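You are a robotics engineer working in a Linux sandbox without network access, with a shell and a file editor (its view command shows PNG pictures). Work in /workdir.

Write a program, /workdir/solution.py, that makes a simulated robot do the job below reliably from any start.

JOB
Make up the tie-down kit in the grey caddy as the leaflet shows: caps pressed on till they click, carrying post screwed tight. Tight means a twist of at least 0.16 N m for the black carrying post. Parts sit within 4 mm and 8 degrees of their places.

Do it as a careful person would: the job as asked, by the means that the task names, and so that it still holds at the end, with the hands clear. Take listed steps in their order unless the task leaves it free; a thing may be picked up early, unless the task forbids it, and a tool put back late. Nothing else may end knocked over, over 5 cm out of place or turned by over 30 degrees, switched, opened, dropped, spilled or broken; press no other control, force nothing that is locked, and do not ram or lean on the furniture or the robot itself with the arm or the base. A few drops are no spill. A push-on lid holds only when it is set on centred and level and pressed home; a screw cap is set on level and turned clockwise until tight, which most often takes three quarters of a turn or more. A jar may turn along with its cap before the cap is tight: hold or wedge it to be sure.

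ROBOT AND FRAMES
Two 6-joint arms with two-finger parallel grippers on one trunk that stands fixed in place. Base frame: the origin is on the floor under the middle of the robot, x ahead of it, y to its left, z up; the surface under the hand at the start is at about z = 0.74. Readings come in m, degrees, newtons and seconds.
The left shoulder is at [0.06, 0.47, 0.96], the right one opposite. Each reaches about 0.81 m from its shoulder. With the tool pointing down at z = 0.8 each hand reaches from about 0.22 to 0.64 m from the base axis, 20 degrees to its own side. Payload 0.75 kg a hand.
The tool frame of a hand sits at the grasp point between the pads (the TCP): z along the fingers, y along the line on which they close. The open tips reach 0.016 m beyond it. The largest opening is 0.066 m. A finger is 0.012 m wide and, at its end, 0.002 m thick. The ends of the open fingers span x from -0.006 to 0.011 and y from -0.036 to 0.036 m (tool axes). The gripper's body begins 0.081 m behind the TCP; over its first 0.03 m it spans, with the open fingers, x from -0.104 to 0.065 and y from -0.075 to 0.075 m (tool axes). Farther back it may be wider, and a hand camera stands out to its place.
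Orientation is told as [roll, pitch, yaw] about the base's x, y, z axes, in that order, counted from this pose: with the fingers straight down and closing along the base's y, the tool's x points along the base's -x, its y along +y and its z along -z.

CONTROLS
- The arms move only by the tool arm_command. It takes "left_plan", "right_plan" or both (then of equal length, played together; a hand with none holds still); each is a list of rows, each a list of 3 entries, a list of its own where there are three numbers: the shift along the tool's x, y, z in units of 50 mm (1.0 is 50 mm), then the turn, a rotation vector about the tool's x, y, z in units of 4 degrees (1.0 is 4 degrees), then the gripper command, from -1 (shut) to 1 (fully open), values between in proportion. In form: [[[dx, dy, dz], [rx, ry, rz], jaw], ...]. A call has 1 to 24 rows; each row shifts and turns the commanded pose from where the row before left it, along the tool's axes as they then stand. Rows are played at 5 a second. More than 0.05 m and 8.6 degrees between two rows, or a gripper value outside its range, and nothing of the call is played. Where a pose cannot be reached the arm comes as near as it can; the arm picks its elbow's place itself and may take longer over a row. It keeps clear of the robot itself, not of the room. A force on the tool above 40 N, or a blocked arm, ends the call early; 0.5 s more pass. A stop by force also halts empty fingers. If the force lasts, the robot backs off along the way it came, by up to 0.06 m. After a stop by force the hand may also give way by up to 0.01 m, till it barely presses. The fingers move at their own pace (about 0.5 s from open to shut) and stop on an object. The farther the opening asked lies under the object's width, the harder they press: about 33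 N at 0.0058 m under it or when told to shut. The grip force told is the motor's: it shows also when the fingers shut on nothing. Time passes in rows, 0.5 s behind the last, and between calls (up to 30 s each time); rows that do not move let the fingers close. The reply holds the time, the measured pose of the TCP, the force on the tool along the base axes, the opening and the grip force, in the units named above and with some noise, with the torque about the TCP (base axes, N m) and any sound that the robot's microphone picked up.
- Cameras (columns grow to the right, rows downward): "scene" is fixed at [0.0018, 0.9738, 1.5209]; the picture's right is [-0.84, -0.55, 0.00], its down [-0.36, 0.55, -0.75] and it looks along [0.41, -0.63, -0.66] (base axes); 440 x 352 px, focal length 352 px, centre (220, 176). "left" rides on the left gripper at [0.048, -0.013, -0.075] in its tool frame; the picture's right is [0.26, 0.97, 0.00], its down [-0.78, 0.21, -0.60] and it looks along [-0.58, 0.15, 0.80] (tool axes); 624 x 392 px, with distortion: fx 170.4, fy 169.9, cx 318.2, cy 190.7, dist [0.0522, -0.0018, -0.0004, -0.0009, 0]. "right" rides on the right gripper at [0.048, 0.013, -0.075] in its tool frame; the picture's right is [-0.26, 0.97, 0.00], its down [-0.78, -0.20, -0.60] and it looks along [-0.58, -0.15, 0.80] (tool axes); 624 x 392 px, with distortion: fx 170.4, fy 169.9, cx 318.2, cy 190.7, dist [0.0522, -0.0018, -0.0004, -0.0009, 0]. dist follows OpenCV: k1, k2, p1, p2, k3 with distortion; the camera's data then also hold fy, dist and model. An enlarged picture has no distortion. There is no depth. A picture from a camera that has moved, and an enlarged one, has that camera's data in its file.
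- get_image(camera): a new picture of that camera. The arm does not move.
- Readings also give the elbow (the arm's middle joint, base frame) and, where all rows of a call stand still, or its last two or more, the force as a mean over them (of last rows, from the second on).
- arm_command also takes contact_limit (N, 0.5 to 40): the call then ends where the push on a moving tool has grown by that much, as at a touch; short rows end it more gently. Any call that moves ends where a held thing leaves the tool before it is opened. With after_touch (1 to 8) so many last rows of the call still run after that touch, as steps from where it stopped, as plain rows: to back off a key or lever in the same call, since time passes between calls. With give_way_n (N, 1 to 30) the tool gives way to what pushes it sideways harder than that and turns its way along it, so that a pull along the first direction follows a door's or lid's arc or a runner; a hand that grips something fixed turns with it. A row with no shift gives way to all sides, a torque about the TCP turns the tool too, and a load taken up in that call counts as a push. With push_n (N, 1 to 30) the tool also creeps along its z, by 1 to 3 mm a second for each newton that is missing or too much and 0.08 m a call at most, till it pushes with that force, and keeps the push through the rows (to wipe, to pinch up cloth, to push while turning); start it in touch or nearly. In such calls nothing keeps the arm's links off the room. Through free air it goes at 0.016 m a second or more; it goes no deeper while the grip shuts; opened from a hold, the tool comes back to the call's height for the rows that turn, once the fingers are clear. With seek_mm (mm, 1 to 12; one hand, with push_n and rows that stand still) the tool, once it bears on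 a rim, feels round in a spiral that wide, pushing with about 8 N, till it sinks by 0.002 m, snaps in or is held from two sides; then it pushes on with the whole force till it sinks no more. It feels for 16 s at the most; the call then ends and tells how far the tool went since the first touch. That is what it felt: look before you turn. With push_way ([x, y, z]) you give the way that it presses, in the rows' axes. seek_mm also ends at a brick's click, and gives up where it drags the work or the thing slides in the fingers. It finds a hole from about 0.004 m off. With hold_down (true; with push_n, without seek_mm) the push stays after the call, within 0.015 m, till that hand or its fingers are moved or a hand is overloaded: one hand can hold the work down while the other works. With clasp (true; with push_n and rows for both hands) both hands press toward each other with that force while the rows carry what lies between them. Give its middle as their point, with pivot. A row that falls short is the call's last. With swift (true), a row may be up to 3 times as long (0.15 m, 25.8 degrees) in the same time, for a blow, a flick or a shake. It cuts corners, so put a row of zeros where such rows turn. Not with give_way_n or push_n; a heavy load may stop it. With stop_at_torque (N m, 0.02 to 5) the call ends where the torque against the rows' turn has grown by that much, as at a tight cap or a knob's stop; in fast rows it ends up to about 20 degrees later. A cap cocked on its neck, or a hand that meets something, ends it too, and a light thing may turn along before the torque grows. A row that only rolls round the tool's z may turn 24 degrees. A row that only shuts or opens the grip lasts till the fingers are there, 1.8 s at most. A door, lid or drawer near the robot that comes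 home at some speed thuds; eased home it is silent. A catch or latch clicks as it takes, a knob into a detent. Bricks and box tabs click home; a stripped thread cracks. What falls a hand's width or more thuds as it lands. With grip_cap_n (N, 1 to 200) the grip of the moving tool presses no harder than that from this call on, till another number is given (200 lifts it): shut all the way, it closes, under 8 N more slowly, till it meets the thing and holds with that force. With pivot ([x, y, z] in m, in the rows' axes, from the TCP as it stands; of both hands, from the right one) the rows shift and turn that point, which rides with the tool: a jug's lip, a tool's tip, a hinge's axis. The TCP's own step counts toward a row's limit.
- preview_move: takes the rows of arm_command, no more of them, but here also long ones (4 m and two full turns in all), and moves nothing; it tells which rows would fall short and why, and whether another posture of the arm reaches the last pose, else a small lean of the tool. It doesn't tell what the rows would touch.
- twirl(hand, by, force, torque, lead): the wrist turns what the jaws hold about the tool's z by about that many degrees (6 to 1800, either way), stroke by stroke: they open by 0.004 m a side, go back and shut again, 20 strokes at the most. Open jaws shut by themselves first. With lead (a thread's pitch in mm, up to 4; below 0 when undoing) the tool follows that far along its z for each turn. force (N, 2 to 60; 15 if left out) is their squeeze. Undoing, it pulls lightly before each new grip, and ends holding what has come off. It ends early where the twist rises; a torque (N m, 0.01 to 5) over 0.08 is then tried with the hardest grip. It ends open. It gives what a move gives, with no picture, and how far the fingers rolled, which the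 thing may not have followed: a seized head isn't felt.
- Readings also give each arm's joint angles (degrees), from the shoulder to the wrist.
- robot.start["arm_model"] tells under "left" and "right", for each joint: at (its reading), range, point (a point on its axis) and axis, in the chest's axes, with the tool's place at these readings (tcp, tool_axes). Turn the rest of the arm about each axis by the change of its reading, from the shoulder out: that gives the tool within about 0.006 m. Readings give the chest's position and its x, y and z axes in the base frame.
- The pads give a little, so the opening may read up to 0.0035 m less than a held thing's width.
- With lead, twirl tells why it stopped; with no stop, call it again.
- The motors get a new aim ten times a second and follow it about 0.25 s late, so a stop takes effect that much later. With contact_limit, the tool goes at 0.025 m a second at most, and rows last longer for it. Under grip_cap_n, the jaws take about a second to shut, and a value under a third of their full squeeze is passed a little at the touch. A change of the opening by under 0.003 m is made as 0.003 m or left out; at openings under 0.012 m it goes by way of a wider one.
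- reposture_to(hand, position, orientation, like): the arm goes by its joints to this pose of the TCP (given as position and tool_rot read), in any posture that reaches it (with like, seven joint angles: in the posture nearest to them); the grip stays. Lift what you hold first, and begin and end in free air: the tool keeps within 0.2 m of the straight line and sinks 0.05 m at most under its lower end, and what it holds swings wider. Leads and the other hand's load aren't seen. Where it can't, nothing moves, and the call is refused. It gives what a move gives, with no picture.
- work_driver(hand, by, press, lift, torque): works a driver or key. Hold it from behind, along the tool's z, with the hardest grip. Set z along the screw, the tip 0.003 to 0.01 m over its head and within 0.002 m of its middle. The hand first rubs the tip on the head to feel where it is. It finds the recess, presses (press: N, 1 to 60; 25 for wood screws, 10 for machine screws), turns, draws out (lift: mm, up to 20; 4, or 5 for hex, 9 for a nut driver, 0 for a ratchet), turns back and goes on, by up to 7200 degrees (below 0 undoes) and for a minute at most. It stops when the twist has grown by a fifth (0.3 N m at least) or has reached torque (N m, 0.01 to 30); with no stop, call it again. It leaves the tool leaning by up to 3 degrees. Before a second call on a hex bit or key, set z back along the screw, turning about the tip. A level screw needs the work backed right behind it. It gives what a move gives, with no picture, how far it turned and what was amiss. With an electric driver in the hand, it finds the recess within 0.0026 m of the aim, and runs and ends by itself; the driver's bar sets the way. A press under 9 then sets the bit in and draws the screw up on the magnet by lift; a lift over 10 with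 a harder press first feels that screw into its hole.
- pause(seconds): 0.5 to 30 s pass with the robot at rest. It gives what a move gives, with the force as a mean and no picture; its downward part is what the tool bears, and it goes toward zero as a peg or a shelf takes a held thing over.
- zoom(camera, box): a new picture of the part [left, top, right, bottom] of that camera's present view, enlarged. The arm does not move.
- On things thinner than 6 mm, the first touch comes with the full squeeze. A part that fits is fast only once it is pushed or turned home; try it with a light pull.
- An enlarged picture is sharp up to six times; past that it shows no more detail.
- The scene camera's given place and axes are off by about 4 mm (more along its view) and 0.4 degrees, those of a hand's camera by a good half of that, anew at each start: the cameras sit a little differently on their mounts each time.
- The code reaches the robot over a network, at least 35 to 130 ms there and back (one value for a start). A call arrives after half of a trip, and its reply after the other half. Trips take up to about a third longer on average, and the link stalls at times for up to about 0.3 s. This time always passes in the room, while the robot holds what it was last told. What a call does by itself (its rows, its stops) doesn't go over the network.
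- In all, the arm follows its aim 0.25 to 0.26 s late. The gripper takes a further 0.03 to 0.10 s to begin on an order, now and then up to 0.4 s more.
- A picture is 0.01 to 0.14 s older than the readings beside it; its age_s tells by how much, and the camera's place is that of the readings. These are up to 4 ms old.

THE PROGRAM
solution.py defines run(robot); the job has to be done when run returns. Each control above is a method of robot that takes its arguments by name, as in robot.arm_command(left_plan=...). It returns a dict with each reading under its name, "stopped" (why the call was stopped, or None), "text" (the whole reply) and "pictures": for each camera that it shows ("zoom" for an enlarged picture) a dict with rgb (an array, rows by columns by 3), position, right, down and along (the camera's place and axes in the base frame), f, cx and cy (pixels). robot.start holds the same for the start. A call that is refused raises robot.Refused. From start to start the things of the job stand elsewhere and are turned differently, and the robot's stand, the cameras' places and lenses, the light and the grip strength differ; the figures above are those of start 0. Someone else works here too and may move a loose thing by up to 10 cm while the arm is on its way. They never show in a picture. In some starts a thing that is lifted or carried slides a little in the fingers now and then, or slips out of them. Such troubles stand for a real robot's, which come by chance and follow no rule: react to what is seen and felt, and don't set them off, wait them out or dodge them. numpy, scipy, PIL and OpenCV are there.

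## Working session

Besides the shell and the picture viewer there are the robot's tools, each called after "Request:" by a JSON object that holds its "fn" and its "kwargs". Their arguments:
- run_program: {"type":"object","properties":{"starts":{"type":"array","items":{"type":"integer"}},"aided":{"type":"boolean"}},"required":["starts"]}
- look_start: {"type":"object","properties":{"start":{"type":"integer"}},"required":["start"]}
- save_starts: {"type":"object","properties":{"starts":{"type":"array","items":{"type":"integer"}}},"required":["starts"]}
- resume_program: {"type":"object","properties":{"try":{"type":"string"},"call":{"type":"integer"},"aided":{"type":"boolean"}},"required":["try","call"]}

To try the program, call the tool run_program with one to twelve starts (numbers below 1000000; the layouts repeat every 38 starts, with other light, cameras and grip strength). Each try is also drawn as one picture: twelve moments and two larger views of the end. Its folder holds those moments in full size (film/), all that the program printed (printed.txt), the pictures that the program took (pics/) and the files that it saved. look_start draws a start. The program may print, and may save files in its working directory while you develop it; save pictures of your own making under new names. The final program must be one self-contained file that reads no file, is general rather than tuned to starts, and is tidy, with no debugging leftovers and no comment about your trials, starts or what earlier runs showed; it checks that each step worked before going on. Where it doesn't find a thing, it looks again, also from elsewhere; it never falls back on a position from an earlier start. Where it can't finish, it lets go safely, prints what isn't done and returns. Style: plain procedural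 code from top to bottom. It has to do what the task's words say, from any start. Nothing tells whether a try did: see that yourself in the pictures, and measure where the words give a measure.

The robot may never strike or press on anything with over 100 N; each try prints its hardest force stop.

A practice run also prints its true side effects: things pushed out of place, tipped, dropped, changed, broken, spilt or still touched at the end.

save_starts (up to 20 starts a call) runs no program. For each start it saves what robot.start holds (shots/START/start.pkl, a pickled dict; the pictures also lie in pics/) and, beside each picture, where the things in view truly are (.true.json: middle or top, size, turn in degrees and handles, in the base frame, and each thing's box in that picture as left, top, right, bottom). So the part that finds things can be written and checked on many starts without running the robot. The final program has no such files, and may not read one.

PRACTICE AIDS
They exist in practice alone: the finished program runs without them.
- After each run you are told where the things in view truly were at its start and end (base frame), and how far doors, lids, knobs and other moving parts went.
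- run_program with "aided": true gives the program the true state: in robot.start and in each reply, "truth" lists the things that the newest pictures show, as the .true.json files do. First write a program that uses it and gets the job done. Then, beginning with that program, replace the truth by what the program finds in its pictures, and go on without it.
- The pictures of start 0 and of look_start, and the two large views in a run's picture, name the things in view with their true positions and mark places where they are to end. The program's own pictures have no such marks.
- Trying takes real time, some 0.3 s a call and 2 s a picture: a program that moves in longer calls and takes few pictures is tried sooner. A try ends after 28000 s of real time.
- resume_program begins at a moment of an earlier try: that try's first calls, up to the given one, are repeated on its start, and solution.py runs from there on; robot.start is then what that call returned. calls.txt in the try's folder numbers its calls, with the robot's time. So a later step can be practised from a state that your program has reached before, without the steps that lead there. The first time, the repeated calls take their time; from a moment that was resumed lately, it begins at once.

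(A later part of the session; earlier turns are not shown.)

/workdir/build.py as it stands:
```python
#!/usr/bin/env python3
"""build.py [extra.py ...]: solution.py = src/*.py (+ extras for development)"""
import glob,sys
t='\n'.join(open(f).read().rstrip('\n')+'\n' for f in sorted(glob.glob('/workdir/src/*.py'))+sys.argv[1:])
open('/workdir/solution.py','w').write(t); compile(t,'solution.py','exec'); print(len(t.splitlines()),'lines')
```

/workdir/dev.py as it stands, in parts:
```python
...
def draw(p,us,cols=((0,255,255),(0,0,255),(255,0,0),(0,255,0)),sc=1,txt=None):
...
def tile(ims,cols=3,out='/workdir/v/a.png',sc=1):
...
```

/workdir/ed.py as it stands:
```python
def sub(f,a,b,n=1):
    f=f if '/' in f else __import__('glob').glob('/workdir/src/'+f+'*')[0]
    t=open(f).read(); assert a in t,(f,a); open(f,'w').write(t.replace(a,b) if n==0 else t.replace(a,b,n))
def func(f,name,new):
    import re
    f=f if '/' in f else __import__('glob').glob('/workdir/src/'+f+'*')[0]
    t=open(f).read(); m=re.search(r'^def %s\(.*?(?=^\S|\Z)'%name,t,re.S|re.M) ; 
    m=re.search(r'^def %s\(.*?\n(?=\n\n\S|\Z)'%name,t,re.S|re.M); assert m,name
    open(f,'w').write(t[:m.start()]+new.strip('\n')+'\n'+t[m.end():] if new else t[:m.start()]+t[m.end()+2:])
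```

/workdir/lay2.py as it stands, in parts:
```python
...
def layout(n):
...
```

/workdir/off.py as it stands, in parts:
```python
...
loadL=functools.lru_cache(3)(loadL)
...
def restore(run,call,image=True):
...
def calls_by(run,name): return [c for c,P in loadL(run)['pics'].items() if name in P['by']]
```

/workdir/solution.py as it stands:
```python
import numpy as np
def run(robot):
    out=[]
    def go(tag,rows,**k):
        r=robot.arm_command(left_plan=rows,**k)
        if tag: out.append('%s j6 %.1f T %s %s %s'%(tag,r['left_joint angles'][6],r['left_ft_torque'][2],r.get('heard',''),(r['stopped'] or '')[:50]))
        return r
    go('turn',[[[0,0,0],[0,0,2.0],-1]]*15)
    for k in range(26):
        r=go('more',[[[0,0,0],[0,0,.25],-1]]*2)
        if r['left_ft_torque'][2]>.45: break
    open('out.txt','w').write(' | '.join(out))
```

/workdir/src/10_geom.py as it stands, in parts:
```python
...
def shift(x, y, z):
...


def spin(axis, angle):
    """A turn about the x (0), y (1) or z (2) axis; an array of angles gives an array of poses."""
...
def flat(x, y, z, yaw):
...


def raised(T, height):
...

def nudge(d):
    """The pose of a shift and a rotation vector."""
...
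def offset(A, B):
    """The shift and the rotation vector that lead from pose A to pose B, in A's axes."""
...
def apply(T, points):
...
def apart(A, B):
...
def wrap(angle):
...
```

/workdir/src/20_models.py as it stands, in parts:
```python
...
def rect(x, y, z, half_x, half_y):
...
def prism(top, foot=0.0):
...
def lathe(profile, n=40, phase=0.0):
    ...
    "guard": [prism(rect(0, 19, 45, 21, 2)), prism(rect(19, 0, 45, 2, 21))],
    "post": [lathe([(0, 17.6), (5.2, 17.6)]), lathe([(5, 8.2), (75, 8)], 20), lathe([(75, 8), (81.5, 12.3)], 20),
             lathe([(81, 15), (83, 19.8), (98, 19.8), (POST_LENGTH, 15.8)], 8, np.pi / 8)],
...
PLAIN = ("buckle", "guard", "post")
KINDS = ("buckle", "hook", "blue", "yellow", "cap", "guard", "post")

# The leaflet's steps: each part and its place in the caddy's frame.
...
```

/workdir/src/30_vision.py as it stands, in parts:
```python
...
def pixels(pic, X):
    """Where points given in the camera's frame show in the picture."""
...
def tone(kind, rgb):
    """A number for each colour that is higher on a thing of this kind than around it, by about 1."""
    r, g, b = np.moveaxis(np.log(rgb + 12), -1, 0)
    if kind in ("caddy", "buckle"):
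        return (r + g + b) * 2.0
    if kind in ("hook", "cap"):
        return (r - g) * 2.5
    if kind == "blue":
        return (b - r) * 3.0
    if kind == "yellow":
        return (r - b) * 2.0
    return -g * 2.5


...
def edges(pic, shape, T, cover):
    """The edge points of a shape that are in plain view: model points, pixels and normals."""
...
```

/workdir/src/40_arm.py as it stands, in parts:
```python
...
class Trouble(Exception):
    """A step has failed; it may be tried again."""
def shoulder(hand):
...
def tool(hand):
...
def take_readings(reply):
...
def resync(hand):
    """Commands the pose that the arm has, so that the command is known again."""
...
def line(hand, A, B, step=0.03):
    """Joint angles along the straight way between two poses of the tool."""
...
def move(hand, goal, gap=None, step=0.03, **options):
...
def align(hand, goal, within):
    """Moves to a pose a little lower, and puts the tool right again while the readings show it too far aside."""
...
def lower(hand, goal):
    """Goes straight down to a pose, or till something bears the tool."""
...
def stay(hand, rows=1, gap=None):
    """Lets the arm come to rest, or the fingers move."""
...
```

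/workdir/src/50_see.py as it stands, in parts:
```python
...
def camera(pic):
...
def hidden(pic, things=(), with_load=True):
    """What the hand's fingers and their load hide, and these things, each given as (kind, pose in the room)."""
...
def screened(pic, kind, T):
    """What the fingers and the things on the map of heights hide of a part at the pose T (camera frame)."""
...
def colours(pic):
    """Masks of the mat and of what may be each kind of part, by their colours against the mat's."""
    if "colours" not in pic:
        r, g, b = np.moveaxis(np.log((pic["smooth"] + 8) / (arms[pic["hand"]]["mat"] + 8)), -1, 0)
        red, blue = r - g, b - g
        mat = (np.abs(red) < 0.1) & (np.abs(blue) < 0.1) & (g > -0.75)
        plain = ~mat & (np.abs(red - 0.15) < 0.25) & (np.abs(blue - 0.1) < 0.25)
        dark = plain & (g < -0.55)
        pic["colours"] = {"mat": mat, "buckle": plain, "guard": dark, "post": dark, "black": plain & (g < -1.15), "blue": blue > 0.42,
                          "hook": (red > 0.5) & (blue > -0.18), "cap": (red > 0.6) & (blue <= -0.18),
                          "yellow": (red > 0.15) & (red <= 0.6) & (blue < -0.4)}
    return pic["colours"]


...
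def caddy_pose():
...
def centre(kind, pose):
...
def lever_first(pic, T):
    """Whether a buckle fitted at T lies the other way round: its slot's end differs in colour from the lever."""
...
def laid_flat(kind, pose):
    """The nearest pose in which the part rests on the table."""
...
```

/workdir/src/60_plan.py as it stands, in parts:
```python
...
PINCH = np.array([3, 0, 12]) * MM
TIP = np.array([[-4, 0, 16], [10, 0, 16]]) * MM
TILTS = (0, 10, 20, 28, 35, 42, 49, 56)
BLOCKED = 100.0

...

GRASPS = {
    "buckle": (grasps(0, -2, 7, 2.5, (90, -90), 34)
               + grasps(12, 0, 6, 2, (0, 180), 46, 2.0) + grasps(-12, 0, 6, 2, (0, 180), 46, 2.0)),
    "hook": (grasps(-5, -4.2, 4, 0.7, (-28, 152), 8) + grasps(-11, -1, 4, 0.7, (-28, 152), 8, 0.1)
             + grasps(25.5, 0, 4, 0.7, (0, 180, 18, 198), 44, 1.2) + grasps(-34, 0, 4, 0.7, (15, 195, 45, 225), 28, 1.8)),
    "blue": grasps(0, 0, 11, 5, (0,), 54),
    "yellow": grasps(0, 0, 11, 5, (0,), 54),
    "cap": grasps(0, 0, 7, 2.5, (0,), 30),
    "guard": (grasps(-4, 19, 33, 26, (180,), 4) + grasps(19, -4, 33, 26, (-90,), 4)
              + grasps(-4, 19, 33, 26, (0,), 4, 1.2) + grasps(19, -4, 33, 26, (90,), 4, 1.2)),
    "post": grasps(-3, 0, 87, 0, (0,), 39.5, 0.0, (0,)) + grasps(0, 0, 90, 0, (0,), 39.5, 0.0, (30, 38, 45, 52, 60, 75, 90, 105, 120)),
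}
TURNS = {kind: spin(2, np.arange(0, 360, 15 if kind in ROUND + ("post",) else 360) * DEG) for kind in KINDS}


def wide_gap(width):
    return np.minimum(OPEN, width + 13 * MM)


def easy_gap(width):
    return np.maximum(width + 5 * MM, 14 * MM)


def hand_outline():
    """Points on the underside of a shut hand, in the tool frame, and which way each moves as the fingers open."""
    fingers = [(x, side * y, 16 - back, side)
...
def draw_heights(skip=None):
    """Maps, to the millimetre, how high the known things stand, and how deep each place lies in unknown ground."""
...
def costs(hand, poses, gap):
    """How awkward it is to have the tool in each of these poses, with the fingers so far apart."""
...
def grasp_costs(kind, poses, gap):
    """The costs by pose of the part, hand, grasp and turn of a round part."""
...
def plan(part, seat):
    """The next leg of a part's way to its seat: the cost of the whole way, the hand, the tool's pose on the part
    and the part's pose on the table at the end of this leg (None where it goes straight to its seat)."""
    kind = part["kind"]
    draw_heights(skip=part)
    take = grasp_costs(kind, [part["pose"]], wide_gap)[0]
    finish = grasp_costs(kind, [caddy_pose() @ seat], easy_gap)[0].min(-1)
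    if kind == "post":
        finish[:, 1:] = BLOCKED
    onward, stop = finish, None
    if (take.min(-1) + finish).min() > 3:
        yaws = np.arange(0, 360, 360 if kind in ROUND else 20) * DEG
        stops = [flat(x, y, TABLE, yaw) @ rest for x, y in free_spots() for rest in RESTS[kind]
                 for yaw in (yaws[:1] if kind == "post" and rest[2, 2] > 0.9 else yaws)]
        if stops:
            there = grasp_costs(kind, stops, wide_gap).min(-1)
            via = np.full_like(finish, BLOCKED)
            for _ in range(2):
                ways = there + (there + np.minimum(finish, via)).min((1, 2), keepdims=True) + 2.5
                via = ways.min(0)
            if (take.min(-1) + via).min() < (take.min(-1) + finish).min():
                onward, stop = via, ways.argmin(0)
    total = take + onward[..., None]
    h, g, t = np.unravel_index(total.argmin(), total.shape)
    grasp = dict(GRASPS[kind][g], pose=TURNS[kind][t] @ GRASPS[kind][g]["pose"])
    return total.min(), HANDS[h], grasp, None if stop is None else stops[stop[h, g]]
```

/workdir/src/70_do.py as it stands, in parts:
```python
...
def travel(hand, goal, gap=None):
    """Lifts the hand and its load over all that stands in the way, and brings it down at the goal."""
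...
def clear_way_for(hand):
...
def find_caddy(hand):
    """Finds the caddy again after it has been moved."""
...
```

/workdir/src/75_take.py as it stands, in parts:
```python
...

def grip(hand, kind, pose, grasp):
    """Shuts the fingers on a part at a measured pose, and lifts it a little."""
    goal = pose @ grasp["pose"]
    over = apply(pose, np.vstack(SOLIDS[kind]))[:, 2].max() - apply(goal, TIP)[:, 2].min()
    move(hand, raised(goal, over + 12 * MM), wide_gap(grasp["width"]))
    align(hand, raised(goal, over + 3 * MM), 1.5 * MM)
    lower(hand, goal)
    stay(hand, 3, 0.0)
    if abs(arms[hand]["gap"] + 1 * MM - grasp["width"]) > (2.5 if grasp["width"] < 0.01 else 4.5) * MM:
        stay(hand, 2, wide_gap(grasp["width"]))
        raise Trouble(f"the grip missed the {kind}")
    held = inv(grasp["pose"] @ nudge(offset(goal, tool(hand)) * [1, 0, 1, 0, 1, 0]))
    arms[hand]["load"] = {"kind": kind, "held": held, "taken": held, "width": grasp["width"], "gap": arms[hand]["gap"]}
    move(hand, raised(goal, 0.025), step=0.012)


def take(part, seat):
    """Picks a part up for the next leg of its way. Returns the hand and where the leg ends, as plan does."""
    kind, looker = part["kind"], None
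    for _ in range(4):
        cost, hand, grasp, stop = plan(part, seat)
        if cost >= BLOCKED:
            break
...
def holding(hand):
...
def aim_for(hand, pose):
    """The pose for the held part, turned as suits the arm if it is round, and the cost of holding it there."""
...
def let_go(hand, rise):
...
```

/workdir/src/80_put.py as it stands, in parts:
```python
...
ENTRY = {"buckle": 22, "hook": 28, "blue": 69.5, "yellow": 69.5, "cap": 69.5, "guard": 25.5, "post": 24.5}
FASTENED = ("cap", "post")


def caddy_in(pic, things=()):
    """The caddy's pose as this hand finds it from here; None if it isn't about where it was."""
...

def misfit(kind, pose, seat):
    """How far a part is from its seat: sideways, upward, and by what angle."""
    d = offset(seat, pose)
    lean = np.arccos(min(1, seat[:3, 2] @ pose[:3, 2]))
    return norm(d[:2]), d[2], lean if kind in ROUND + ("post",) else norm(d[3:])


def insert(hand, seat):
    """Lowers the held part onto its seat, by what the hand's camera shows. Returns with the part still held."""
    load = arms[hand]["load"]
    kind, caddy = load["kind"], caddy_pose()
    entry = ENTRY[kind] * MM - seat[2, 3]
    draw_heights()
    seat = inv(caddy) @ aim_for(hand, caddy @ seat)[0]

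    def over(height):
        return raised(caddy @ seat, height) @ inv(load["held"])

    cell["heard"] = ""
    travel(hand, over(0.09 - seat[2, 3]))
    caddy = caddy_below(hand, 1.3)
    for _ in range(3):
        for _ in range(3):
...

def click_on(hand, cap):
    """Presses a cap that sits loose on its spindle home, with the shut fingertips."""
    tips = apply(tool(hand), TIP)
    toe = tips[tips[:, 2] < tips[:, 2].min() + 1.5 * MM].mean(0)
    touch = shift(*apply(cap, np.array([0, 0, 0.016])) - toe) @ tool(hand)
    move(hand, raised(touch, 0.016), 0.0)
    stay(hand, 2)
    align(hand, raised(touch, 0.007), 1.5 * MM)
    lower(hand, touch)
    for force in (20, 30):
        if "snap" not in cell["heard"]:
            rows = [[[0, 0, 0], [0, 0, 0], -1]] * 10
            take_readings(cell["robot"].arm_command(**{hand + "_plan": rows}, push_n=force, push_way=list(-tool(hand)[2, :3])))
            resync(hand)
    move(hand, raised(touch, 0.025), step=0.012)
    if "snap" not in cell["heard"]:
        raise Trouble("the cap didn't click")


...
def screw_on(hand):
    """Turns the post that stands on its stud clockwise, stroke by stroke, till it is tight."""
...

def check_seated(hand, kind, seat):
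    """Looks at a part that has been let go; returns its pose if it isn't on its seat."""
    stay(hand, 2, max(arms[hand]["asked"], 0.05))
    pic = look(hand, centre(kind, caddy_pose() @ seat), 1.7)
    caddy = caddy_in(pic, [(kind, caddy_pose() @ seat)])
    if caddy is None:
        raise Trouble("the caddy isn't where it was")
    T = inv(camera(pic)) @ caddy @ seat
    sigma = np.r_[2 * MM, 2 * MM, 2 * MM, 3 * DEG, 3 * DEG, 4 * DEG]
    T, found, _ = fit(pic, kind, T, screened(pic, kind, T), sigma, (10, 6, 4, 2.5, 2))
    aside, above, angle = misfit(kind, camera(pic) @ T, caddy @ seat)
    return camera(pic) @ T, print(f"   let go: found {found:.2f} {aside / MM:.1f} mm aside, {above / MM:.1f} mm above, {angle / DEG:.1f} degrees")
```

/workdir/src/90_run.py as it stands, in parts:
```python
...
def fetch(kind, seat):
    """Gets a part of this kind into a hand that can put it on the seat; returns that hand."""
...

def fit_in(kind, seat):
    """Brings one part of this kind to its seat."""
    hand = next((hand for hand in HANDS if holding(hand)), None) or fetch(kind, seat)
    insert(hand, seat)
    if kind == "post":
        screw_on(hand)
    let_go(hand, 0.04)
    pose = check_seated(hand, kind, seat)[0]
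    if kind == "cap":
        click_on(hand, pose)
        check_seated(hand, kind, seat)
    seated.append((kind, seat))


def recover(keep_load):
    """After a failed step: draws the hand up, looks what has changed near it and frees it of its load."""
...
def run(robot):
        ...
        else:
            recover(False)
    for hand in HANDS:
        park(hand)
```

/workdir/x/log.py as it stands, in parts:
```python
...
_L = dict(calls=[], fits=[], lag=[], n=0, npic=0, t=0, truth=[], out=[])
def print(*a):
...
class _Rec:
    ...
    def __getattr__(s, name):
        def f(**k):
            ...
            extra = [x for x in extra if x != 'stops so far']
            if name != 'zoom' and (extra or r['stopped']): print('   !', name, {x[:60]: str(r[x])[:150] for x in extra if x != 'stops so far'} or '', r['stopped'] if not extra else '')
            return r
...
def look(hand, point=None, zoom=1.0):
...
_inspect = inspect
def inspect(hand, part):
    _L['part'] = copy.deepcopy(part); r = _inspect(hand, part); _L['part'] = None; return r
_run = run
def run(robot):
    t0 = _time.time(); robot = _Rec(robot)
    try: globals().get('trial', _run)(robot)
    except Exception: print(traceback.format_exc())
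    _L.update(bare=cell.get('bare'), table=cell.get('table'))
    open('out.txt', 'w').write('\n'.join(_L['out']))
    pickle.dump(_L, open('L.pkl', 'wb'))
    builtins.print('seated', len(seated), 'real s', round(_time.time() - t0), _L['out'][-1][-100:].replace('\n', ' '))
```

View /workdir/v/a.png

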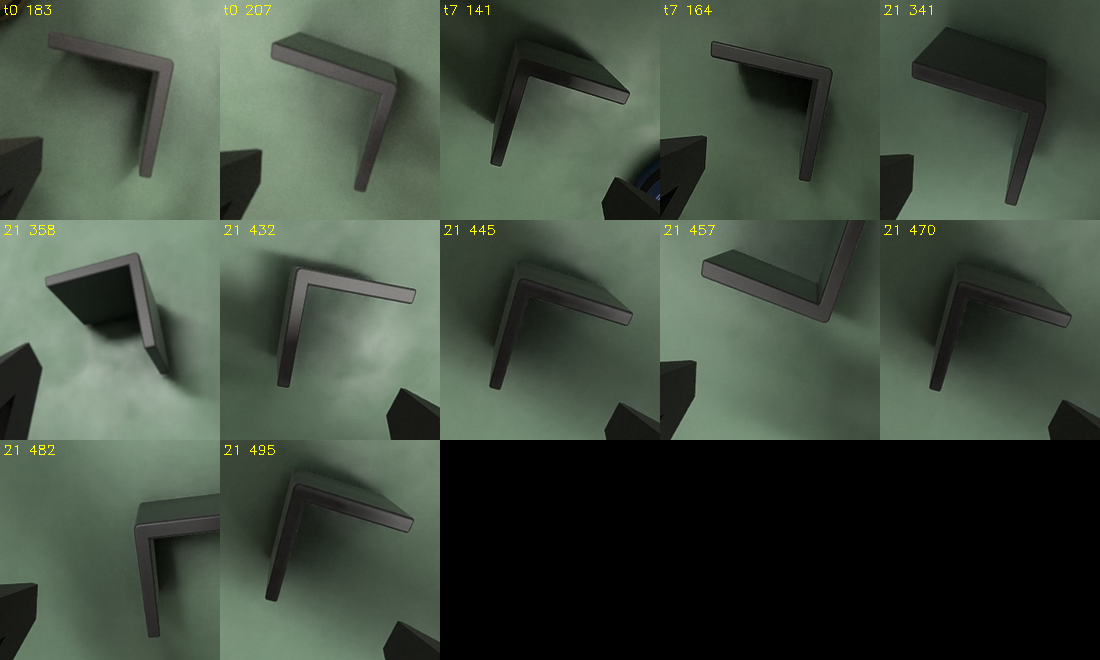

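```bash
cd /workdir && python3 - <<'E'
from ed import *
sub('20','''    "post": [lathe(''','''    "guard top": [prism(rect(0, 19, 45, 21, 2), 44.5), prism(rect(19, 0, 45, 2, 21), 44.5)],
    "post": [lathe(''')
sub('30','''    if kind == "blue":''','''    if kind == "guard top":
        return (r - g) * 4.0
    if kind == "blue":''')
sub('50','''"black": plain & (g < -1.15), "blue": blue > 0.42,
''','''"black": plain & (g < -1.15),
                          "guard top": plain & (red > 0.13), "blue": blue > 0.42,
''')
func('50','inspect','''
def inspect(hand, part):
    """A loose part's pose as this hand finds it in a close picture; None if it isn't where it was."""
    pic = look(hand, centre(part["kind"], part["pose"]), 1.9)
    pic["clear"] = hidden(pic, [("caddy", caddy_pose())]) == 0
    kind = "guard top" if part["kind"] == "guard" else part["kind"]
    place = centre(kind, part["pose"])
    score, _, pose = recognise(pic, place, [kind])
    if score < 0.3 or kind in PLAIN and score < recognise(pic, place, PLAIN)[0] - 0.08:
        return None
    view, cover = inv(camera(pic)), hidden(pic)
    sigma = np.r_[5 * MM, 5 * MM, 1.5 * MM, 0.5 * DEG, 0.5 * DEG, 8 * DEG]
    fits = []
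    for start in pose @ spin(2, np.array([0, 15, 30] if kind == "post" else [0]) * DEG):
        level = inv(start) @ shift(*centre(kind, start))
        fits.append(fit(pic, kind, view @ start, cover, sigma, (10, 7, 4, 2.5, 2), level))
    T, found, _ = max(fits, key=lambda result: result[1])
    if kind == "buckle" and lever_first(pic, T):
        T, found, _ = fit(pic, kind, T @ spin(2, np.pi), cover, sigma, (6, 4, 2.5, 2), level)
    part.update(pose=laid_flat(kind, camera(pic) @ T), score=max(score, found))
    return camera(pic) @ T if found > 0.4 else None
''')
E
cat > t_g.py <<'E'
exec(open('off.py').read())
ims=[]; _fit=fit; last=[]
def fit(*a,**k):
    r=_fit(*a,**k); last.append((r,a)); return r
_rec=recognise
def recognise(*a):
    r=_rec(*a); sc.append(r[0]); return r
for run in sys.argv[2:]:
    L=loadL(run)
    for c in calls_by(run,'inspect'):
        P=L['pics'][c]
        if P['part']['kind']==sys.argv[1]:
            p=restore(run,c); look=lambda *a:p; last.clear(); sc=[]; part=copy.deepcopy(P['part']); r=inspect(p['hand'],part)
            u=pixels(p,apply(inv(camera(p)),centre(part['kind'],part['pose']))).astype(int); us=[]; f=0
            if last: (T,f,_),a=max(last,key=lambda x:x[0][1]); us=[edges(p,MARKS.get(a[1]) or SOLIDS[a[1]],T,a[3])[1]]
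            im=draw(p,us); u=np.clip(u,[110,110],[514,278]); im=im[u[1]-110:u[1]+110,u[0]-110:u[0]+110].copy()
            cv2.putText(im,f'{run[-2:]} {c} s{sc[0]:.2f} f{f:.2f}',(3,14),0,.45,(0,255,255),1); ims.append(im)
tile(ims[:18],6,sc=.9)
E
python3 t_g.py guard 013_start0 013_start7 013_start21
```

```text
(no output)
```

View /workdir/v/a.png

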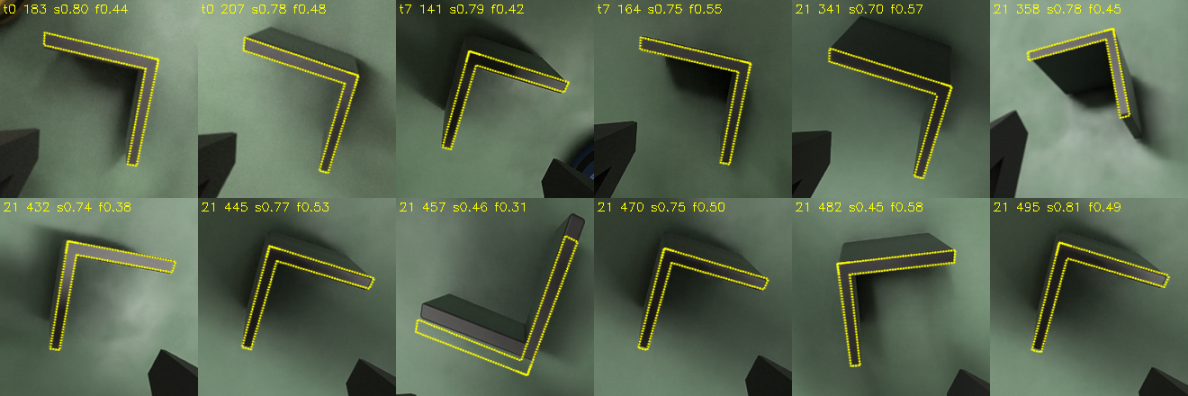

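```bash
cd /workdir && python3 - <<'E'
from ed import *
sub('50','''    score, _, pose = recognise(pic, place, [kind])
    if score < 0.3 or''','''    score, _, pose = recognise(pic, place, [kind])
    if score > 0.2 and norm(centre(kind, pose) - place) > 0.02:
        place = centre(kind, pose)
        score, _, pose = recognise(pic, place, [kind])
    if score < 0.35 or''')
sub('50','if found > 0.4 else None','if found > 0.25 and score + found > 0.9 else None')
E
cat > t_reach.py <<'E'
exec(open('lay2.py').read())
for n in range(38):
    layout(n); out=[]
    C=caddy_pose(); d=lambda X:min(norm(X[:2,3]-shoulder(h)[:2]) for h in HANDS)
    for p in loose:
        draw_heights(skip=p)
        c=grasp_costs(p['kind'],[p['pose']],wide_gap)[0]; h,g,t=np.unravel_index(c.argmin(),c.shape)
        if c.min()>3.5:
            G=p['pose']@TURNS[p['kind']][t]@GRASPS[p['kind']][g]['pose']; v=p['pose'][:2,3]-shoulder(HANDS[int(p['pose'][1,3]<0)])[:2]
            out.append('%s(%.0f,%.0f) r%.0f rel%.0f c%.1f t%.0f'%(p['kind'],*p['pose'][:2,3]/MM,d(p['pose'])/MM,wrap(np.arctan2(p['pose'][1,0],p['pose'][0,0])-np.arctan2(v[1],v[0]))/DEG,c.min(),np.arccos(-G[2,2]*.9999)/DEG))
    far=[d(C),max(d(C@s) for k,s in SEATS if k=='cap'),max(d(C@s) for k,s in SEATS)]
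    if out or far[1]>.59: print(n,(np.array(far)/MM).round(),'; '.join(out))
E
python3 t_reach.py
```

```text
1 [483. 542. 622.] hook(618,-9) r724 rel-117 c3.9 t42
2 [551. 601. 684.] 
9 [545. 613. 644.] 
12 [525. 579. 661.] hook(641,-67) r707 rel-91 c100.0 t56
15 [393. 428. 511.] buckle(603,-43) r691 rel48 c100.0 t56
17 [552. 612. 693.] hook(651,-99) r698 rel-113 c100.0 t56
21 [615. 688. 732.] 
24 [537. 595. 676.] 
25 [617. 606. 679.] 
26 [426. 496. 573.] hook(587,66) r664 rel86 c3.5 t35
29 [505. 550. 633.] guard(789,599) r740 rel14 c3.9 t49
36 [541. 615. 690.] 
37 [491. 527. 610.] buckle(613,44) r698 rel131 c100.0 t56
```

```bash
cd /workdir && python3 - <<'E'
from ed import *
func('60','grasps','''
def grasps(x, y, z, toe, yaws, width, cost=0.0, tilts=TILTS, final=True):
    """Ways to pinch a point of a part, with the fingertips no lower than toe; the tool leans about the closing line.

    A grasp that isn't final only serves to bring the part to a better place on the table.
    """
    found = []
    for yaw in yaws:
        for tilt in sorted({sign * tilt for tilt in tilts for sign in (-1, 1)}):
            G = flat(x * MM, y * MM, z * MM, yaw * DEG) @ spin(1, tilt * DEG) @ DOWN @ shift(*-PINCH)
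            G = raised(G, max(0, toe * MM - apply(G, TIP)[:, 2].min()))
            found.append({"pose": G, "width": width * MM, "cost": cost, "final": final})
    return found
''')
t=open('src/60_plan.py').read()
a=t.index('GRASPS = {'); b=t.index('def wide_gap')
t=t[:a]+'''GRASPS = {
    "buckle": (grasps(0, -2, 7, 2.5, (90, -90), 34)
               + grasps(12, 0, 6, 2, (0, 180), 46, 2.0) + grasps(-12, 0, 6, 2, (0, 180), 46, 2.0)
               + grasps(0, 0, 7, 2.5, (65, 115, -65, -115), 38, 8.0, STEEP, False)),
    "hook": (grasps(-5, -4.2, 4, 0.7, (-28, 152), 8) + grasps(-11, -1, 4, 0.7, (-28, 152), 8, 0.1)
             + grasps(25.5, 0, 4, 0.7, (0, 180, 18, 198), 44, 1.2) + grasps(-34, 0, 4, 0.7, (15, 195, 45, 225), 28, 1.8)
             + [grasp for a in (-20, 10, 35) for grasp in grasps(25.5 + 18 * np.cos(a * DEG), 18 * np.sin(a * DEG), 4, 0.7,
                                                                 (a + 90, a - 90), 8.5, 3.0, STEEP, False)]),
    "blue": grasps(0, 0, 11, 5, (0,), 54),
    "yellow": grasps(0, 0, 11, 5, (0,), 54),
    "cap": grasps(0, 0, 7, 2.5, (0,), 30),
    "guard": (grasps(-4, 19, 33, 26, (180,), 4) + grasps(19, -4, 33, 26, (-90,), 4)
              + grasps(-4, 19, 33, 26, (0,), 4, 1.2) + grasps(19, -4, 33, 26, (90,), 4, 1.2)
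              + grasps(-4, 19, 33, 26, (155, 205, 25, -25), 6, 8.0, STEEP, False)
              + grasps(19, -4, 33, 26, (-65, -115, 65, 115), 6, 8.0, STEEP, False)),
    "post": (grasps(-3, 0, 87, 0, (0,), 39.5, 0.0, (0,))
             + grasps(0, 0, 90, 0, (0,), 39.5, 0.0, (20, 30, 38, 45, 52, 60, 75, 90, 105, 120, 135), False)),
    "caddy": [grasp for side in (-1, 1) for along in np.linspace(-1, 1, 9)
              for grasp in grasps(105 * along, 98 * side, 18, 11, (0, 180), 4, 0.0, TILTS[:5])
              + grasps(158 * side, 48 * along, 18, 11, (90, -90), 4, 0.0, TILTS[:5])],
}
TURNS = {kind: spin(2, np.arange(0, 360, 15 if kind in ROUND + ("post",) else 360) * DEG) for kind in GRASPS}


'''+t[b:]
t=t.replace('BLOCKED = 100.0','STEEP = TILTS[3:]\nBLOCKED = 100.0')
t=t.replace('''    if kind == "post":
        finish[:, 1:] = BLOCKED
''','''    finish[:, [not grasp["final"] for grasp in GRASPS[kind]]] = BLOCKED
''')
open('src/60_plan.py','w').write(t)
sub('20','KINDS = ("buckle", "hook", "blue", "yellow", "cap", "guard", "post")\n','')

func('75','grip','''
def grip(hand, kind, pose, grasp):
    """Shuts the fingers on a thing at a measured pose."""
    goal = pose @ grasp["pose"]
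    top = TABLE + RIM * MM if kind == "caddy" else apply(pose, np.vstack(SOLIDS[kind]))[:, 2].max()
    over = top - apply(goal, TIP)[:, 2].min()
    move(hand, raised(goal, over + 12 * MM), wide_gap(grasp["width"]))
    align(hand, raised(goal, over + 3 * MM), 1.5 * MM)
    lower(hand, goal)
    stay(hand, 3, 0.0)
    if abs(arms[hand]["gap"] + 1 * MM - grasp["width"]) > (2.5 if grasp["width"] < 0.01 else 4.5) * MM:
        stay(hand, 2, wide_gap(grasp["width"]))
        raise Trouble(f"the grip missed the {kind}")


def pick_up(hand, kind, pose, grasp):
    grip(hand, kind, pose, grasp)
    goal = pose @ grasp["pose"]
    held = inv(grasp["pose"] @ nudge(offset(goal, tool(hand)) * [1, 0, 1, 0, 1, 0]))
    arms[hand]["load"] = {"kind": kind, "held": held, "taken": held, "width": grasp["width"], "gap": arms[hand]["gap"]}
    move(hand, raised(goal, 0.025), step=0.012)
''')
sub('75','            grip(hand, kind, pose, grasp)\n            return','            pick_up(hand, kind, pose, grasp)\n            return')

sub('80','FASTENED = ("cap", "post")','FASTENED = ("cap", "post")\nREACH = {"post": 0.575, "cap": 0.615}')
sub('80','def misfit(','''def beyond_reach(caddy):
    """By how much a seat lies too far from the shoulders; caps and post need a hand that is about upright."""
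    return max(min(norm((caddy @ seat)[:2, 3] - shoulder(hand)[:2]) for hand in HANDS) - REACH.get(kind, 0.7)
               for kind, seat in SEATS[len(seated):])


def in_the_way(caddy):
    """How many loose parts the caddy would touch at this pose."""
    return sum((np.abs(apply(inv(caddy) @ part["pose"], np.vstack(SOLIDS[part["kind"]]))[:, :2]) < [0.175, 0.115]).all(1).any()
               for part in loose)


def draw_caddy_near(urgent):
    """Slides a caddy that stands too far off nearer by its wall; unless that is urgent, only where the way is free."""
    caddy = caddy_pose()
    if beyond_reach(caddy) <= 0:
        return
    slides = [shift(*r * spin(2, a)[:3, 0]) for r in np.arange(0.015, 0.2, 0.01) for a in np.arange(90, 271, 10) * DEG]
    slides = [slide for slide in slides if beyond_reach(slide @ caddy) < -0.005]
    slide = min(slides, key=lambda slide: norm(slide[:2, 3]) + 0.03 * in_the_way(slide @ caddy))
    if in_the_way(slide @ caddy) and not urgent:
        return
    draw_heights()
    way = slide[:2, 3] / norm(slide[:2, 3])
    levers = np.array([(caddy @ grasp["pose"])[:2, 3] - caddy[:2, 3] for grasp in GRASPS["caddy"]])
    cost = grasp_costs("caddy", [caddy], wide_gap)[0, ..., 0] + 40 * np.abs(levers @ [-way[1], way[0]]) - 10 * levers @ way
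    h, g = np.unravel_index(cost.argmin(), cost.shape)
    hand, grasp = HANDS[h], GRASPS["caddy"][g]
    clear_way_for(hand)
    travel(hand, raised(caddy @ grasp["pose"], 0.08), OPEN)
    stay(hand)
    seen = caddy_in(look(hand, caddy[:3, 3], 1.2))
    if seen is None or apart(seen, caddy) > 0.02:
        raise Trouble("the caddy isn't where it was")
    grip(hand, "caddy", seen, grasp)
    move(hand, slide @ tool(hand), step=0.006)
    stay(hand, 3, wide_gap(grasp["width"]))
    move(hand, raised(tool(hand), 0.04), step=0.01)
    find_caddy(hand)


def misfit(''')
sub('80','''    seat = inv(caddy) @ aim_for(hand, caddy @ seat)[0]
''','''    pose, cost = aim_for(hand, caddy @ seat)
    if cost >= BLOCKED:
        raise Trouble(f"the {kind} can't be brought to its seat as it is held")
    seat = inv(caddy) @ pose
''')
func('80','click_on','''
def click_on(hand, seat):
    """Presses a cap that sits loose on its spindle home, with the shut fingertips and the hand as upright as can be."""
    for _ in range(3):
        if "snap" in cell["heard"]:
            return
        cap = check_seated(hand, "cap", seat)
        poses = cap @ TURNS["cap"][:, None] @ [grasp["pose"] for grasp in grasps(0, 0, 20, 16, (0,), 0, 0.0, range(0, 30, 4))]
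        cost = costs(hand, raised(poses, 0.004), 0.0) + 30 * (1 + poses[..., 2, 2])
        touch = poses.reshape(-1, 4, 4)[cost.argmin()]
        tips = apply(touch, TIP)
        touch = shift(*apply(cap, np.array([0, 0, 0.016])) - tips[tips[:, 2] < tips[:, 2].min() + 1.5 * MM].mean(0)) @ touch
        travel(hand, raised(touch, 0.02), 0.0)
        align(hand, raised(touch, 0.007), 1.5 * MM)
        lower(hand, touch)
        for force in (20, 30):
            if "snap" not in cell["heard"]:
                rows = [[[0, 0, 0], [0, 0, 0], -1]] * 10
                take_readings(cell["robot"].arm_command(**{hand + "_plan": rows}, push_n=force, push_way=list(-tool(hand)[2, :3])))
                resync(hand)
        move(hand, raised(touch, 0.03), step=0.012)
    if "snap" not in cell["heard"]:
        raise Trouble("the cap didn't click")
''')
func('80','check_seated','''
def check_seated(hand, kind, seat):
    """Looks at a part that has been let go; returns its pose."""
    stay(hand, 2, max(arms[hand]["asked"], 0.05))
    pic = look(hand, centre(kind, caddy_pose() @ seat), 1.7)
    caddy = caddy_in(pic, [(kind, caddy_pose() @ seat)])
    if caddy is None:
        raise Trouble("the caddy isn't where it was")
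    T = inv(camera(pic)) @ caddy @ seat
    sigma = np.r_[2 * MM, 2 * MM, 2 * MM, 2 * DEG, 2 * DEG, 4 * DEG]
    T, found, _ = fit(pic, kind, T, screened(pic, kind, T), sigma, (10, 6, 4, 2.5, 2))
    aside, above, angle = misfit(kind, camera(pic) @ T, caddy @ seat)
    print(f"   let go: found {found:.2f} {aside / MM:.1f} mm aside, {above / MM:.1f} mm above, {angle / DEG:.1f} degrees")
    return camera(pic) @ T
''')
func('90','fit_in','''
def fit_in(kind, seat, again):
    """Brings one part of this kind to its seat."""
    hand = next((hand for hand in HANDS if holding(hand)), None)
    if not hand:
        draw_caddy_near(again or kind in FASTENED)
        hand = fetch(kind, seat)
    insert(hand, seat)
    if kind == "post":
        screw_on(hand)
    let_go(hand, 0.04)
    if kind == "cap":
        click_on(hand, seat)
    check_seated(hand, kind, seat)
    seated.append((kind, seat))
''')
sub('90','fit_in(kind, seat)\n                break','fit_in(kind, seat, attempt > 1)\n                break')
sub('90','''            recover(False)
    for hand''','''            recover(False)
            break
    for hand''')
sub('x/log.py','''    _L.update(bare=''','''    _L.update(final=_L['truth'], nseated=len(seated), caddy=caddy_pose(), bare=''')
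sub('x/log.py',"print('   !', name,","'force on the tool changed' in str(r['stopped']) and not r.get('heard') or print('   !', name,")
E
python3 t_reach.py | grep -E "hook|buckle|guard"; python3 build.py x/log.py
```

```text
1 [483. 542. 622.] hook(618,-9) r724 rel-117 c3.9 t42
12 [525. 579. 661.] hook(641,-67) r707 rel-91 c4.1 t42
15 [393. 428. 511.] buckle(603,-43) r691 rel48 c6.1 t35
29 [505. 550. 633.] guard(789,599) r740 rel14 c3.9 t49
37 [491. 527. 610.] buckle(613,44) r698 rel131 c6.4 t42
1641 lines
```

Request:
{"fn": "run_program", "kwargs": {"starts": [0,21,12,15,29,25], "aided": true}}

```text
start 0: the program ran to its end; ended at 597 s after 439 calls; force stops 0; side effects: none; picture: runs/018_start0/film.png
truly, at the start (base frame, m): grey strap caddy middle [0.454, 0.263, 0.775], turned -91.0 degrees; black corner guard middle [0.393, 0.643, 0.762], turned -57.0 degrees; blue strap coil middle [0.605, 0.59, 0.752], turned 178.0 degrees; red strap hook middle [0.497, 0.027, 0.744], turned -86.0 degrees; cam buckle middle [0.307, 0.323, 0.747], turned -15.0 degrees; black corner guard middle [0.482, 0.697, 0.762], turned 155.0 degrees; blue strap coil middle [0.509, 0.486, 0.752], turned -109.0 degrees; red strap hook middle [0.449, -0.122, 0.744], turned 124.0 degrees; cam buckle middle [0.397, -0.282, 0.747], turned -144.0 degrees; black corner guard middle [0.306, 0.683, 0.762], turned -162.0 degrees; yellow strap coil middle [0.633, 0.686, 0.752], turned -20.0 degrees; red strap hook middle [0.27, -0.09, 0.744], turned -87.0 degrees; cam buckle middle [0.597, -0.222, 0.747], turned -102.0 degrees; black corner guard middle [0.475, 0.611, 0.762], turned -82.0 degrees; yellow strap coil middle [0.388, 0.565, 0.752], turned 2.0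 degrees; red strap hook middle [0.572, -0.12, 0.744], turned 48.0 degrees
truly, at the end (base frame, m): grey strap caddy middle [0.454, 0.263, 0.775], turned -91.0 degrees; black corner guard middle [0.393, 0.643, 0.762], turned -57.0 degrees; blue strap coil middle [0.605, 0.59, 0.752], turned 178.0 degrees; red strap hook middle [0.497, 0.027, 0.744], turned -86.0 degrees; cam buckle middle [0.392, 0.341, 0.755], turned -91.0 degrees; black corner guard middle [0.482, 0.697, 0.762], turned 155.0 degrees; blue strap coil middle [0.509, 0.486, 0.752], turned -109.0 degrees; red strap hook middle [0.449, -0.122, 0.744], turned 124.0 degrees; cam buckle middle [0.393, 0.289, 0.755], turned -91.0 degrees; black corner guard middle [0.306, 0.683, 0.762], turned -162.0 degrees; yellow strap coil middle [0.633, 0.686, 0.752], turned -20.0 degrees; red strap hook middle [0.27, -0.09, 0.744], turned -87.0 degrees; cam buckle middle [0.597, -0.222, 0.747], turned -102.0 degrees; black corner guard middle [0.475, 0.611, 0.762], turned -82.0 degrees; yellow strap coil middle [0.388, 0.565, 0.752], turned 2.0 degrees; cam buckle middle [0.281, 0.281, 0.747], turned -124.0 degrees
seated 1 real s 497 #434 589s    held moved [-3.8  0.3  4.   0.4  1.2 -0.2] [0.89]

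start 21: the program ran to its end; ended at 700 s after 554 calls; force stops 0; side effects: none; picture: runs/018_start21/film.png
truly, at the start (base frame, m): grey strap caddy middle [0.546, 0.093, 0.775], turned -80.0 degrees; black corner guard middle [0.342, 0.333, 0.762], turned 95.0 degrees; blue strap coil middle [0.492, 0.345, 0.752], turned -164.0 degrees; red strap hook middle [0.508, -0.432, 0.744], turned 160.0 degrees; cam buckle middle [0.452, -0.212, 0.747], turned 74.0 degrees; black corner guard middle [0.48, 0.646, 0.762], turned -20.0 degrees; blue strap coil middle [0.569, 0.349, 0.752], turned -85.0 degrees; red strap hook middle [0.536, -0.297, 0.744], turned -98.0 degrees; cam buckle middle [0.623, -0.227, 0.747], turned 179.0 degrees; black corner guard middle [0.553, 0.51, 0.762], turned 109.0 degrees; yellow strap coil middle [0.677, 0.396, 0.752], turned -133.0 degrees; red strap hook middle [0.587, -0.144, 0.744], turned -21.0 degrees; cam buckle middle [0.346, -0.262, 0.747], turned -111.0 degrees; black corner guard middle [0.377, 0.512, 0.762], turned 178.0 degrees; yellow strap coil middle [0.478, 0.431, 0.752], turned -86.0 degrees; red strap hook middle [0.641, -0.327, 0.744], turned -61.0 degrees
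truly, at the end (base frame, m): grey strap caddy middle [0.491, 0.134, 0.775], turned -85.0 degrees; black corner guard middle [0.342, 0.333, 0.762], turned 95.0 degrees; blue strap coil middle [0.492, 0.345, 0.752], turned -164.0 degrees; red strap hook middle [0.508, -0.432, 0.744], turned 160.0 degrees; cam buckle middle [0.452, -0.212, 0.747], turned 74.0 degrees; black corner guard middle [0.48, 0.646, 0.762], turned -20.0 degrees; blue strap coil middle [0.569, 0.349, 0.752], turned -85.0 degrees; red strap hook middle [0.536, -0.297, 0.744], turned -98.0 degrees; cam buckle middle [0.623, -0.227, 0.747], turned 179.0 degrees; black corner guard middle [0.553, 0.51, 0.762], turned 109.0 degrees; yellow strap coil middle [0.677, 0.396, 0.752], turned -133.0 degrees; red strap hook middle [0.587, -0.144, 0.744], turned -21.0 degrees; cam buckle middle [0.422, 0.207, 0.755], turned -85.0 degrees; black corner guard middle [0.377, 0.512, 0.762], turned 178.0 degrees; yellow strap coil middle [0.478, 0.431, 0.752], turned -86.0 degrees; red strap hook middle [0.641, -0.327, 0.744], turned -61.0 degrees
seated 1 real s 573 47 688s    held moved [-5.7  0.8 -1.  -0.6 -1.5  0.1] [0.69, 0.7, 0.7, 0.69, 0.87, 0.67, 0.64, 0.46]

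start 12: the program ran to its end; ended at 438 s after 268 calls; force stops 0; side effects: none; picture: runs/018_start12/film.png
truly, at the start (base frame, m): grey strap caddy middle [0.51, 0.2, 0.775], turned -90.0 degrees; black corner guard middle [0.698, 0.665, 0.762], turned 9.0 degrees; blue strap coil middle [0.563, 0.498, 0.752], turned -68.0 degrees; red strap hook middle [0.409, -0.326, 0.744], turned -108.0 degrees; cam buckle middle [0.459, -0.039, 0.747], turned -111.0 degrees; black corner guard middle [0.31, 0.718, 0.762], turned 105.0 degrees; blue strap coil middle [0.74, 0.453, 0.752], turned -94.0 degrees; red strap hook middle [0.541, -0.287, 0.744], turned 49.0 degrees; cam buckle middle [0.301, 0.113, 0.747], turned -37.0 degrees; black corner guard middle [0.335, 0.517, 0.762], turned 13.0 degrees; yellow strap coil middle [0.504, 0.413, 0.752], turned 93.0 degrees; red strap hook middle [0.641, -0.067, 0.744], turned -56.0 degrees; cam buckle middle [0.358, -0.001, 0.747], turned -69.0 degrees; black corner guard middle [0.445, 0.523, 0.762], turned -52.0 degrees; yellow strap coil middle [0.467, 0.697, 0.752], turned 166.0 degrees; red strap hook middle [0.636, -0.186, 0.744], turned 16.0 degrees
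truly, at the end (base frame, m): grey strap caddy middle [0.51, 0.2, 0.775], turned -90.0 degrees; black corner guard middle [0.698, 0.665, 0.762], turned 9.0 degrees; blue strap coil middle [0.563, 0.498, 0.752], turned -68.0 degrees; red strap hook middle [0.409, -0.326, 0.744], turned -108.0 degrees; cam buckle middle [0.486, 0.075, 0.755], turned -88.0 degrees; black corner guard middle [0.31, 0.718, 0.762], turned 105.0 degrees; blue strap coil middle [0.74, 0.453, 0.752], turned -94.0 degrees; red strap hook middle [0.541, -0.287, 0.744], turned 49.0 degrees; cam buckle middle [0.449, 0.277, 0.755], turned -91.0 degrees; black corner guard middle [0.335, 0.517, 0.762], turned 13.0 degrees; yellow strap coil middle [0.504, 0.413, 0.752], turned 93.0 degrees; red strap hook middle [0.641, -0.067, 0.744], turned -56.0 degrees; cam buckle middle [0.449, 0.226, 0.755], turned -91.0 degrees; black corner guard middle [0.445, 0.523, 0.762], turned -52.0 degrees; yellow strap coil middle [0.467, 0.697, 0.752], turned 166.0 degrees; red strap hook middle [0.636, -0.186, 0.744], turned 16.0 degrees
seated 3 real s 349 #258 416s no way to take the buckle to its place

start 15: the program ran to its end; ended at 1216 s after 856 calls; force stops 0; side effects: none; picture: runs/018_start15/film.png
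truly, at the start (base frame, m): grey strap caddy middle [0.431, 0.341, 0.775], turned -94.0 degrees; black corner guard middle [0.447, 0.841, 0.762], turned 39.0 degrees; blue strap coil middle [0.319, 0.774, 0.752], turned 155.0 degrees; red strap hook middle [0.474, 0.098, 0.744], turned -123.0 degrees; cam buckle middle [0.578, 0.181, 0.747], turned -178.0 degrees; black corner guard middle [0.489, 0.672, 0.762], turned 12.0 degrees; blue strap coil middle [0.72, 0.654, 0.752], turned 47.0 degrees; red strap hook middle [0.42, -0.153, 0.744], turned -89.0 degrees; cam buckle middle [0.603, -0.043, 0.747], turned 86.0 degrees; black corner guard middle [0.277, 0.851, 0.762], turned -106.0 degrees; yellow strap coil middle [0.273, 0.562, 0.752], turned 180.0 degrees; red strap hook middle [0.508, -0.083, 0.744], turned 174.0 degrees; cam buckle middle [0.382, 0.074, 0.747], turned -104.0 degrees; black corner guard middle [0.491, 0.768, 0.762], turned 156.0 degrees; yellow strap coil middle [0.52, 0.553, 0.752], turned -99.0 degrees; red strap hook middle [0.569, 0.077, 0.744], turned 108.0 degrees
truly, at the end (base frame, m): grey strap caddy middle [0.427, 0.341, 0.775], turned -95.0 degrees; black corner guard middle [0.447, 0.841, 0.762], turned 39.0 degrees; blue strap coil middle [0.435, 0.436, 0.76], turned 100.0 degrees; red strap hook middle [0.494, 0.39, 0.752], turned -96.0 degrees; cam buckle middle [0.368, 0.373, 0.755], turned -96.0 degrees; black corner guard middle [0.366, 0.482, 0.77], turned -95.0 degrees; blue strap coil middle [0.418, 0.247, 0.76], turned 61.0 degrees; red strap hook middle [0.485, 0.283, 0.752], turned -95.0 degrees; cam buckle middle [0.359, 0.27, 0.755], turned -96.0 degrees; black corner guard middle [0.489, 0.201, 0.77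], turned 85.0 degrees; yellow strap coil middle [0.418, 0.248, 0.785], turned 41.0 degrees; red strap hook middle [0.483, 0.283, 0.76], turned -95.0 degrees; cam buckle middle [0.373, 0.425, 0.755], turned -95.0 degrees; black corner guard middle [0.513, 0.468, 0.77], turned 175.0 degrees; yellow strap coil middle [0.436, 0.436, 0.785], turned -118.0 degrees; red strap hook middle [0.494, 0.39, 0.76], turned -96.0 degrees
seated 17 real s 1048 #846 1196s no way to take the guard to its place

start 29: the program ran to its end; ended at 409 s after 340 calls; force stops 0; side effects: none; picture: runs/018_start29/film.png
truly, at the start (base frame, m): grey strap caddy middle [0.525, 0.274, 0.775], turned -89.0 degrees; black corner guard middle [0.358, 0.727, 0.762], turned 78.0 degrees; blue strap coil middle [0.48, 0.798, 0.752], turned -169.0 degrees; red strap hook middle [0.47, 0.025, 0.744], turned -40.0 degrees; cam buckle middle [0.324, 0.01, 0.747], turned 147.0 degrees; black corner guard middle [0.383, 0.615, 0.762], turned -137.0 degrees; blue strap coil middle [0.434, 0.535, 0.752], turned 88.0 degrees; red strap hook middle [0.626, -0.187, 0.744], turned 27.0 degrees; cam buckle middle [0.341, 0.34, 0.747], turned 39.0 degrees; black corner guard middle [0.639, 0.494, 0.762], turned 91.0 degrees; yellow strap coil middle [0.528, 0.675, 0.752], turned -115.0 degrees; red strap hook middle [0.584, 0.041, 0.744], turned -84.0 degrees; cam buckle middle [0.317, -0.106, 0.747], turned 142.0 degrees; black corner guard middle [0.789, 0.599, 0.762], turned 24.0 degrees; yellow strap coil middle [0.607, 0.669, 0.752], turned -89.0 degrees; red strap hook middle [0.591, -0.083, 0.744], turned 159.0 degrees
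truly, at the end (base frame, m): grey strap caddy middle [0.525, 0.274, 0.775], turned -89.0 degrees; black corner guard middle [0.358, 0.727, 0.762], turned 78.0 degrees; blue strap coil middle [0.48, 0.798, 0.752], turned -169.0 degrees; red strap hook middle [0.47, 0.025, 0.744], turned -40.0 degrees; cam buckle middle [0.324, 0.01, 0.747], turned 147.0 degrees; black corner guard middle [0.383, 0.615, 0.762], turned -137.0 degrees; blue strap coil middle [0.434, 0.535, 0.752], turned 88.0 degrees; red strap hook middle [0.626, -0.187, 0.744], turned 27.0 degrees; cam buckle middle [0.32, 0.216, 0.747], turned -1.0 degrees; black corner guard middle [0.639, 0.494, 0.762], turned 91.0 degrees; yellow strap coil middle [0.528, 0.675, 0.752], turned -115.0 degrees; red strap hook middle [0.584, 0.041, 0.744], turned -84.0 degrees; cam buckle middle [0.317, -0.106, 0.747], turned 142.0 degrees; black corner guard middle [0.789, 0.599, 0.762], turned 24.0 degrees; yellow strap coil middle [0.607, 0.669, 0.752], turned -89.0 degrees; red strap hook middle [0.591, -0.083, 0.744], turned 159.0 degrees
seated 0 real s 361 #323 381s the buckle didn't go onto its seat

start 25: the program ran to its end; ended at 529 s after 399 calls; force stops 0; side effects: none; picture: runs/018_start25/film.png
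truly, at the start (base frame, m): grey strap caddy middle [0.503, 0.04, 0.775], turned -91.0 degrees; black corner guard middle [0.423, 0.265, 0.762], turned 142.0 degrees; blue strap coil middle [0.56, 0.293, 0.752], turned -2.0 degrees; red strap hook middle [0.506, -0.473, 0.744], turned -148.0 degrees; cam buckle middle [0.301, -0.292, 0.747], turned 163.0 degrees; black corner guard middle [0.243, 0.393, 0.762], turned 121.0 degrees; blue strap coil middle [0.334, 0.336, 0.752], turned -83.0 degrees; red strap hook middle [0.394, -0.271, 0.744], turned -62.0 degrees; cam buckle middle [0.607, -0.206, 0.747], turned 59.0 degrees; black corner guard middle [0.533, 0.551, 0.762], turned 27.0 degrees; yellow strap coil middle [0.63, 0.469, 0.752], turned -136.0 degrees; red strap hook middle [0.524, -0.198, 0.744], turned 104.0 degrees; cam buckle middle [0.307, -0.002, 0.747], turned -137.0 degrees; black corner guard middle [0.369, 0.545, 0.762], turned -39.0 degrees; yellow strap coil middle [0.375, 0.417, 0.752], turned -80.0 degrees; red strap hook middle [0.572, -0.344, 0.744], turned -63.0 degrees
truly, at the end (base frame, m): grey strap caddy middle [0.456, 0.06, 0.775], turned -90.0 degrees; black corner guard middle [0.423, 0.265, 0.762], turned 142.0 degrees; blue strap coil middle [0.56, 0.293, 0.752], turned -2.0 degrees; red strap hook middle [0.506, -0.473, 0.744], turned -148.0 degrees; cam buckle middle [0.273, 0.234, 0.747], turned 160.0 degrees; black corner guard middle [0.243, 0.393, 0.762], turned 121.0 degrees; blue strap coil middle [0.334, 0.336, 0.752], turned -83.0 degrees; red strap hook middle [0.394, -0.271, 0.744], turned -62.0 degrees; cam buckle middle [0.607, -0.206, 0.747], turned 59.0 degrees; black corner guard middle [0.533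, 0.551, 0.762], turned 27.0 degrees; yellow strap coil middle [0.63, 0.469, 0.752], turned -136.0 degrees; red strap hook middle [0.524, -0.198, 0.744], turned 104.0 degrees; cam buckle middle [0.394, 0.14, 0.755], turned -94.0 degrees; black corner guard middle [0.369, 0.545, 0.762], turned -39.0 degrees; yellow strap coil middle [0.375, 0.417, 0.752], turned -80.0 degrees; red strap hook middle [0.572, -0.344, 0.744], turned -63.0 degrees
seated 0 real s 434 #383 502s the buckle didn't go onto its seat
```

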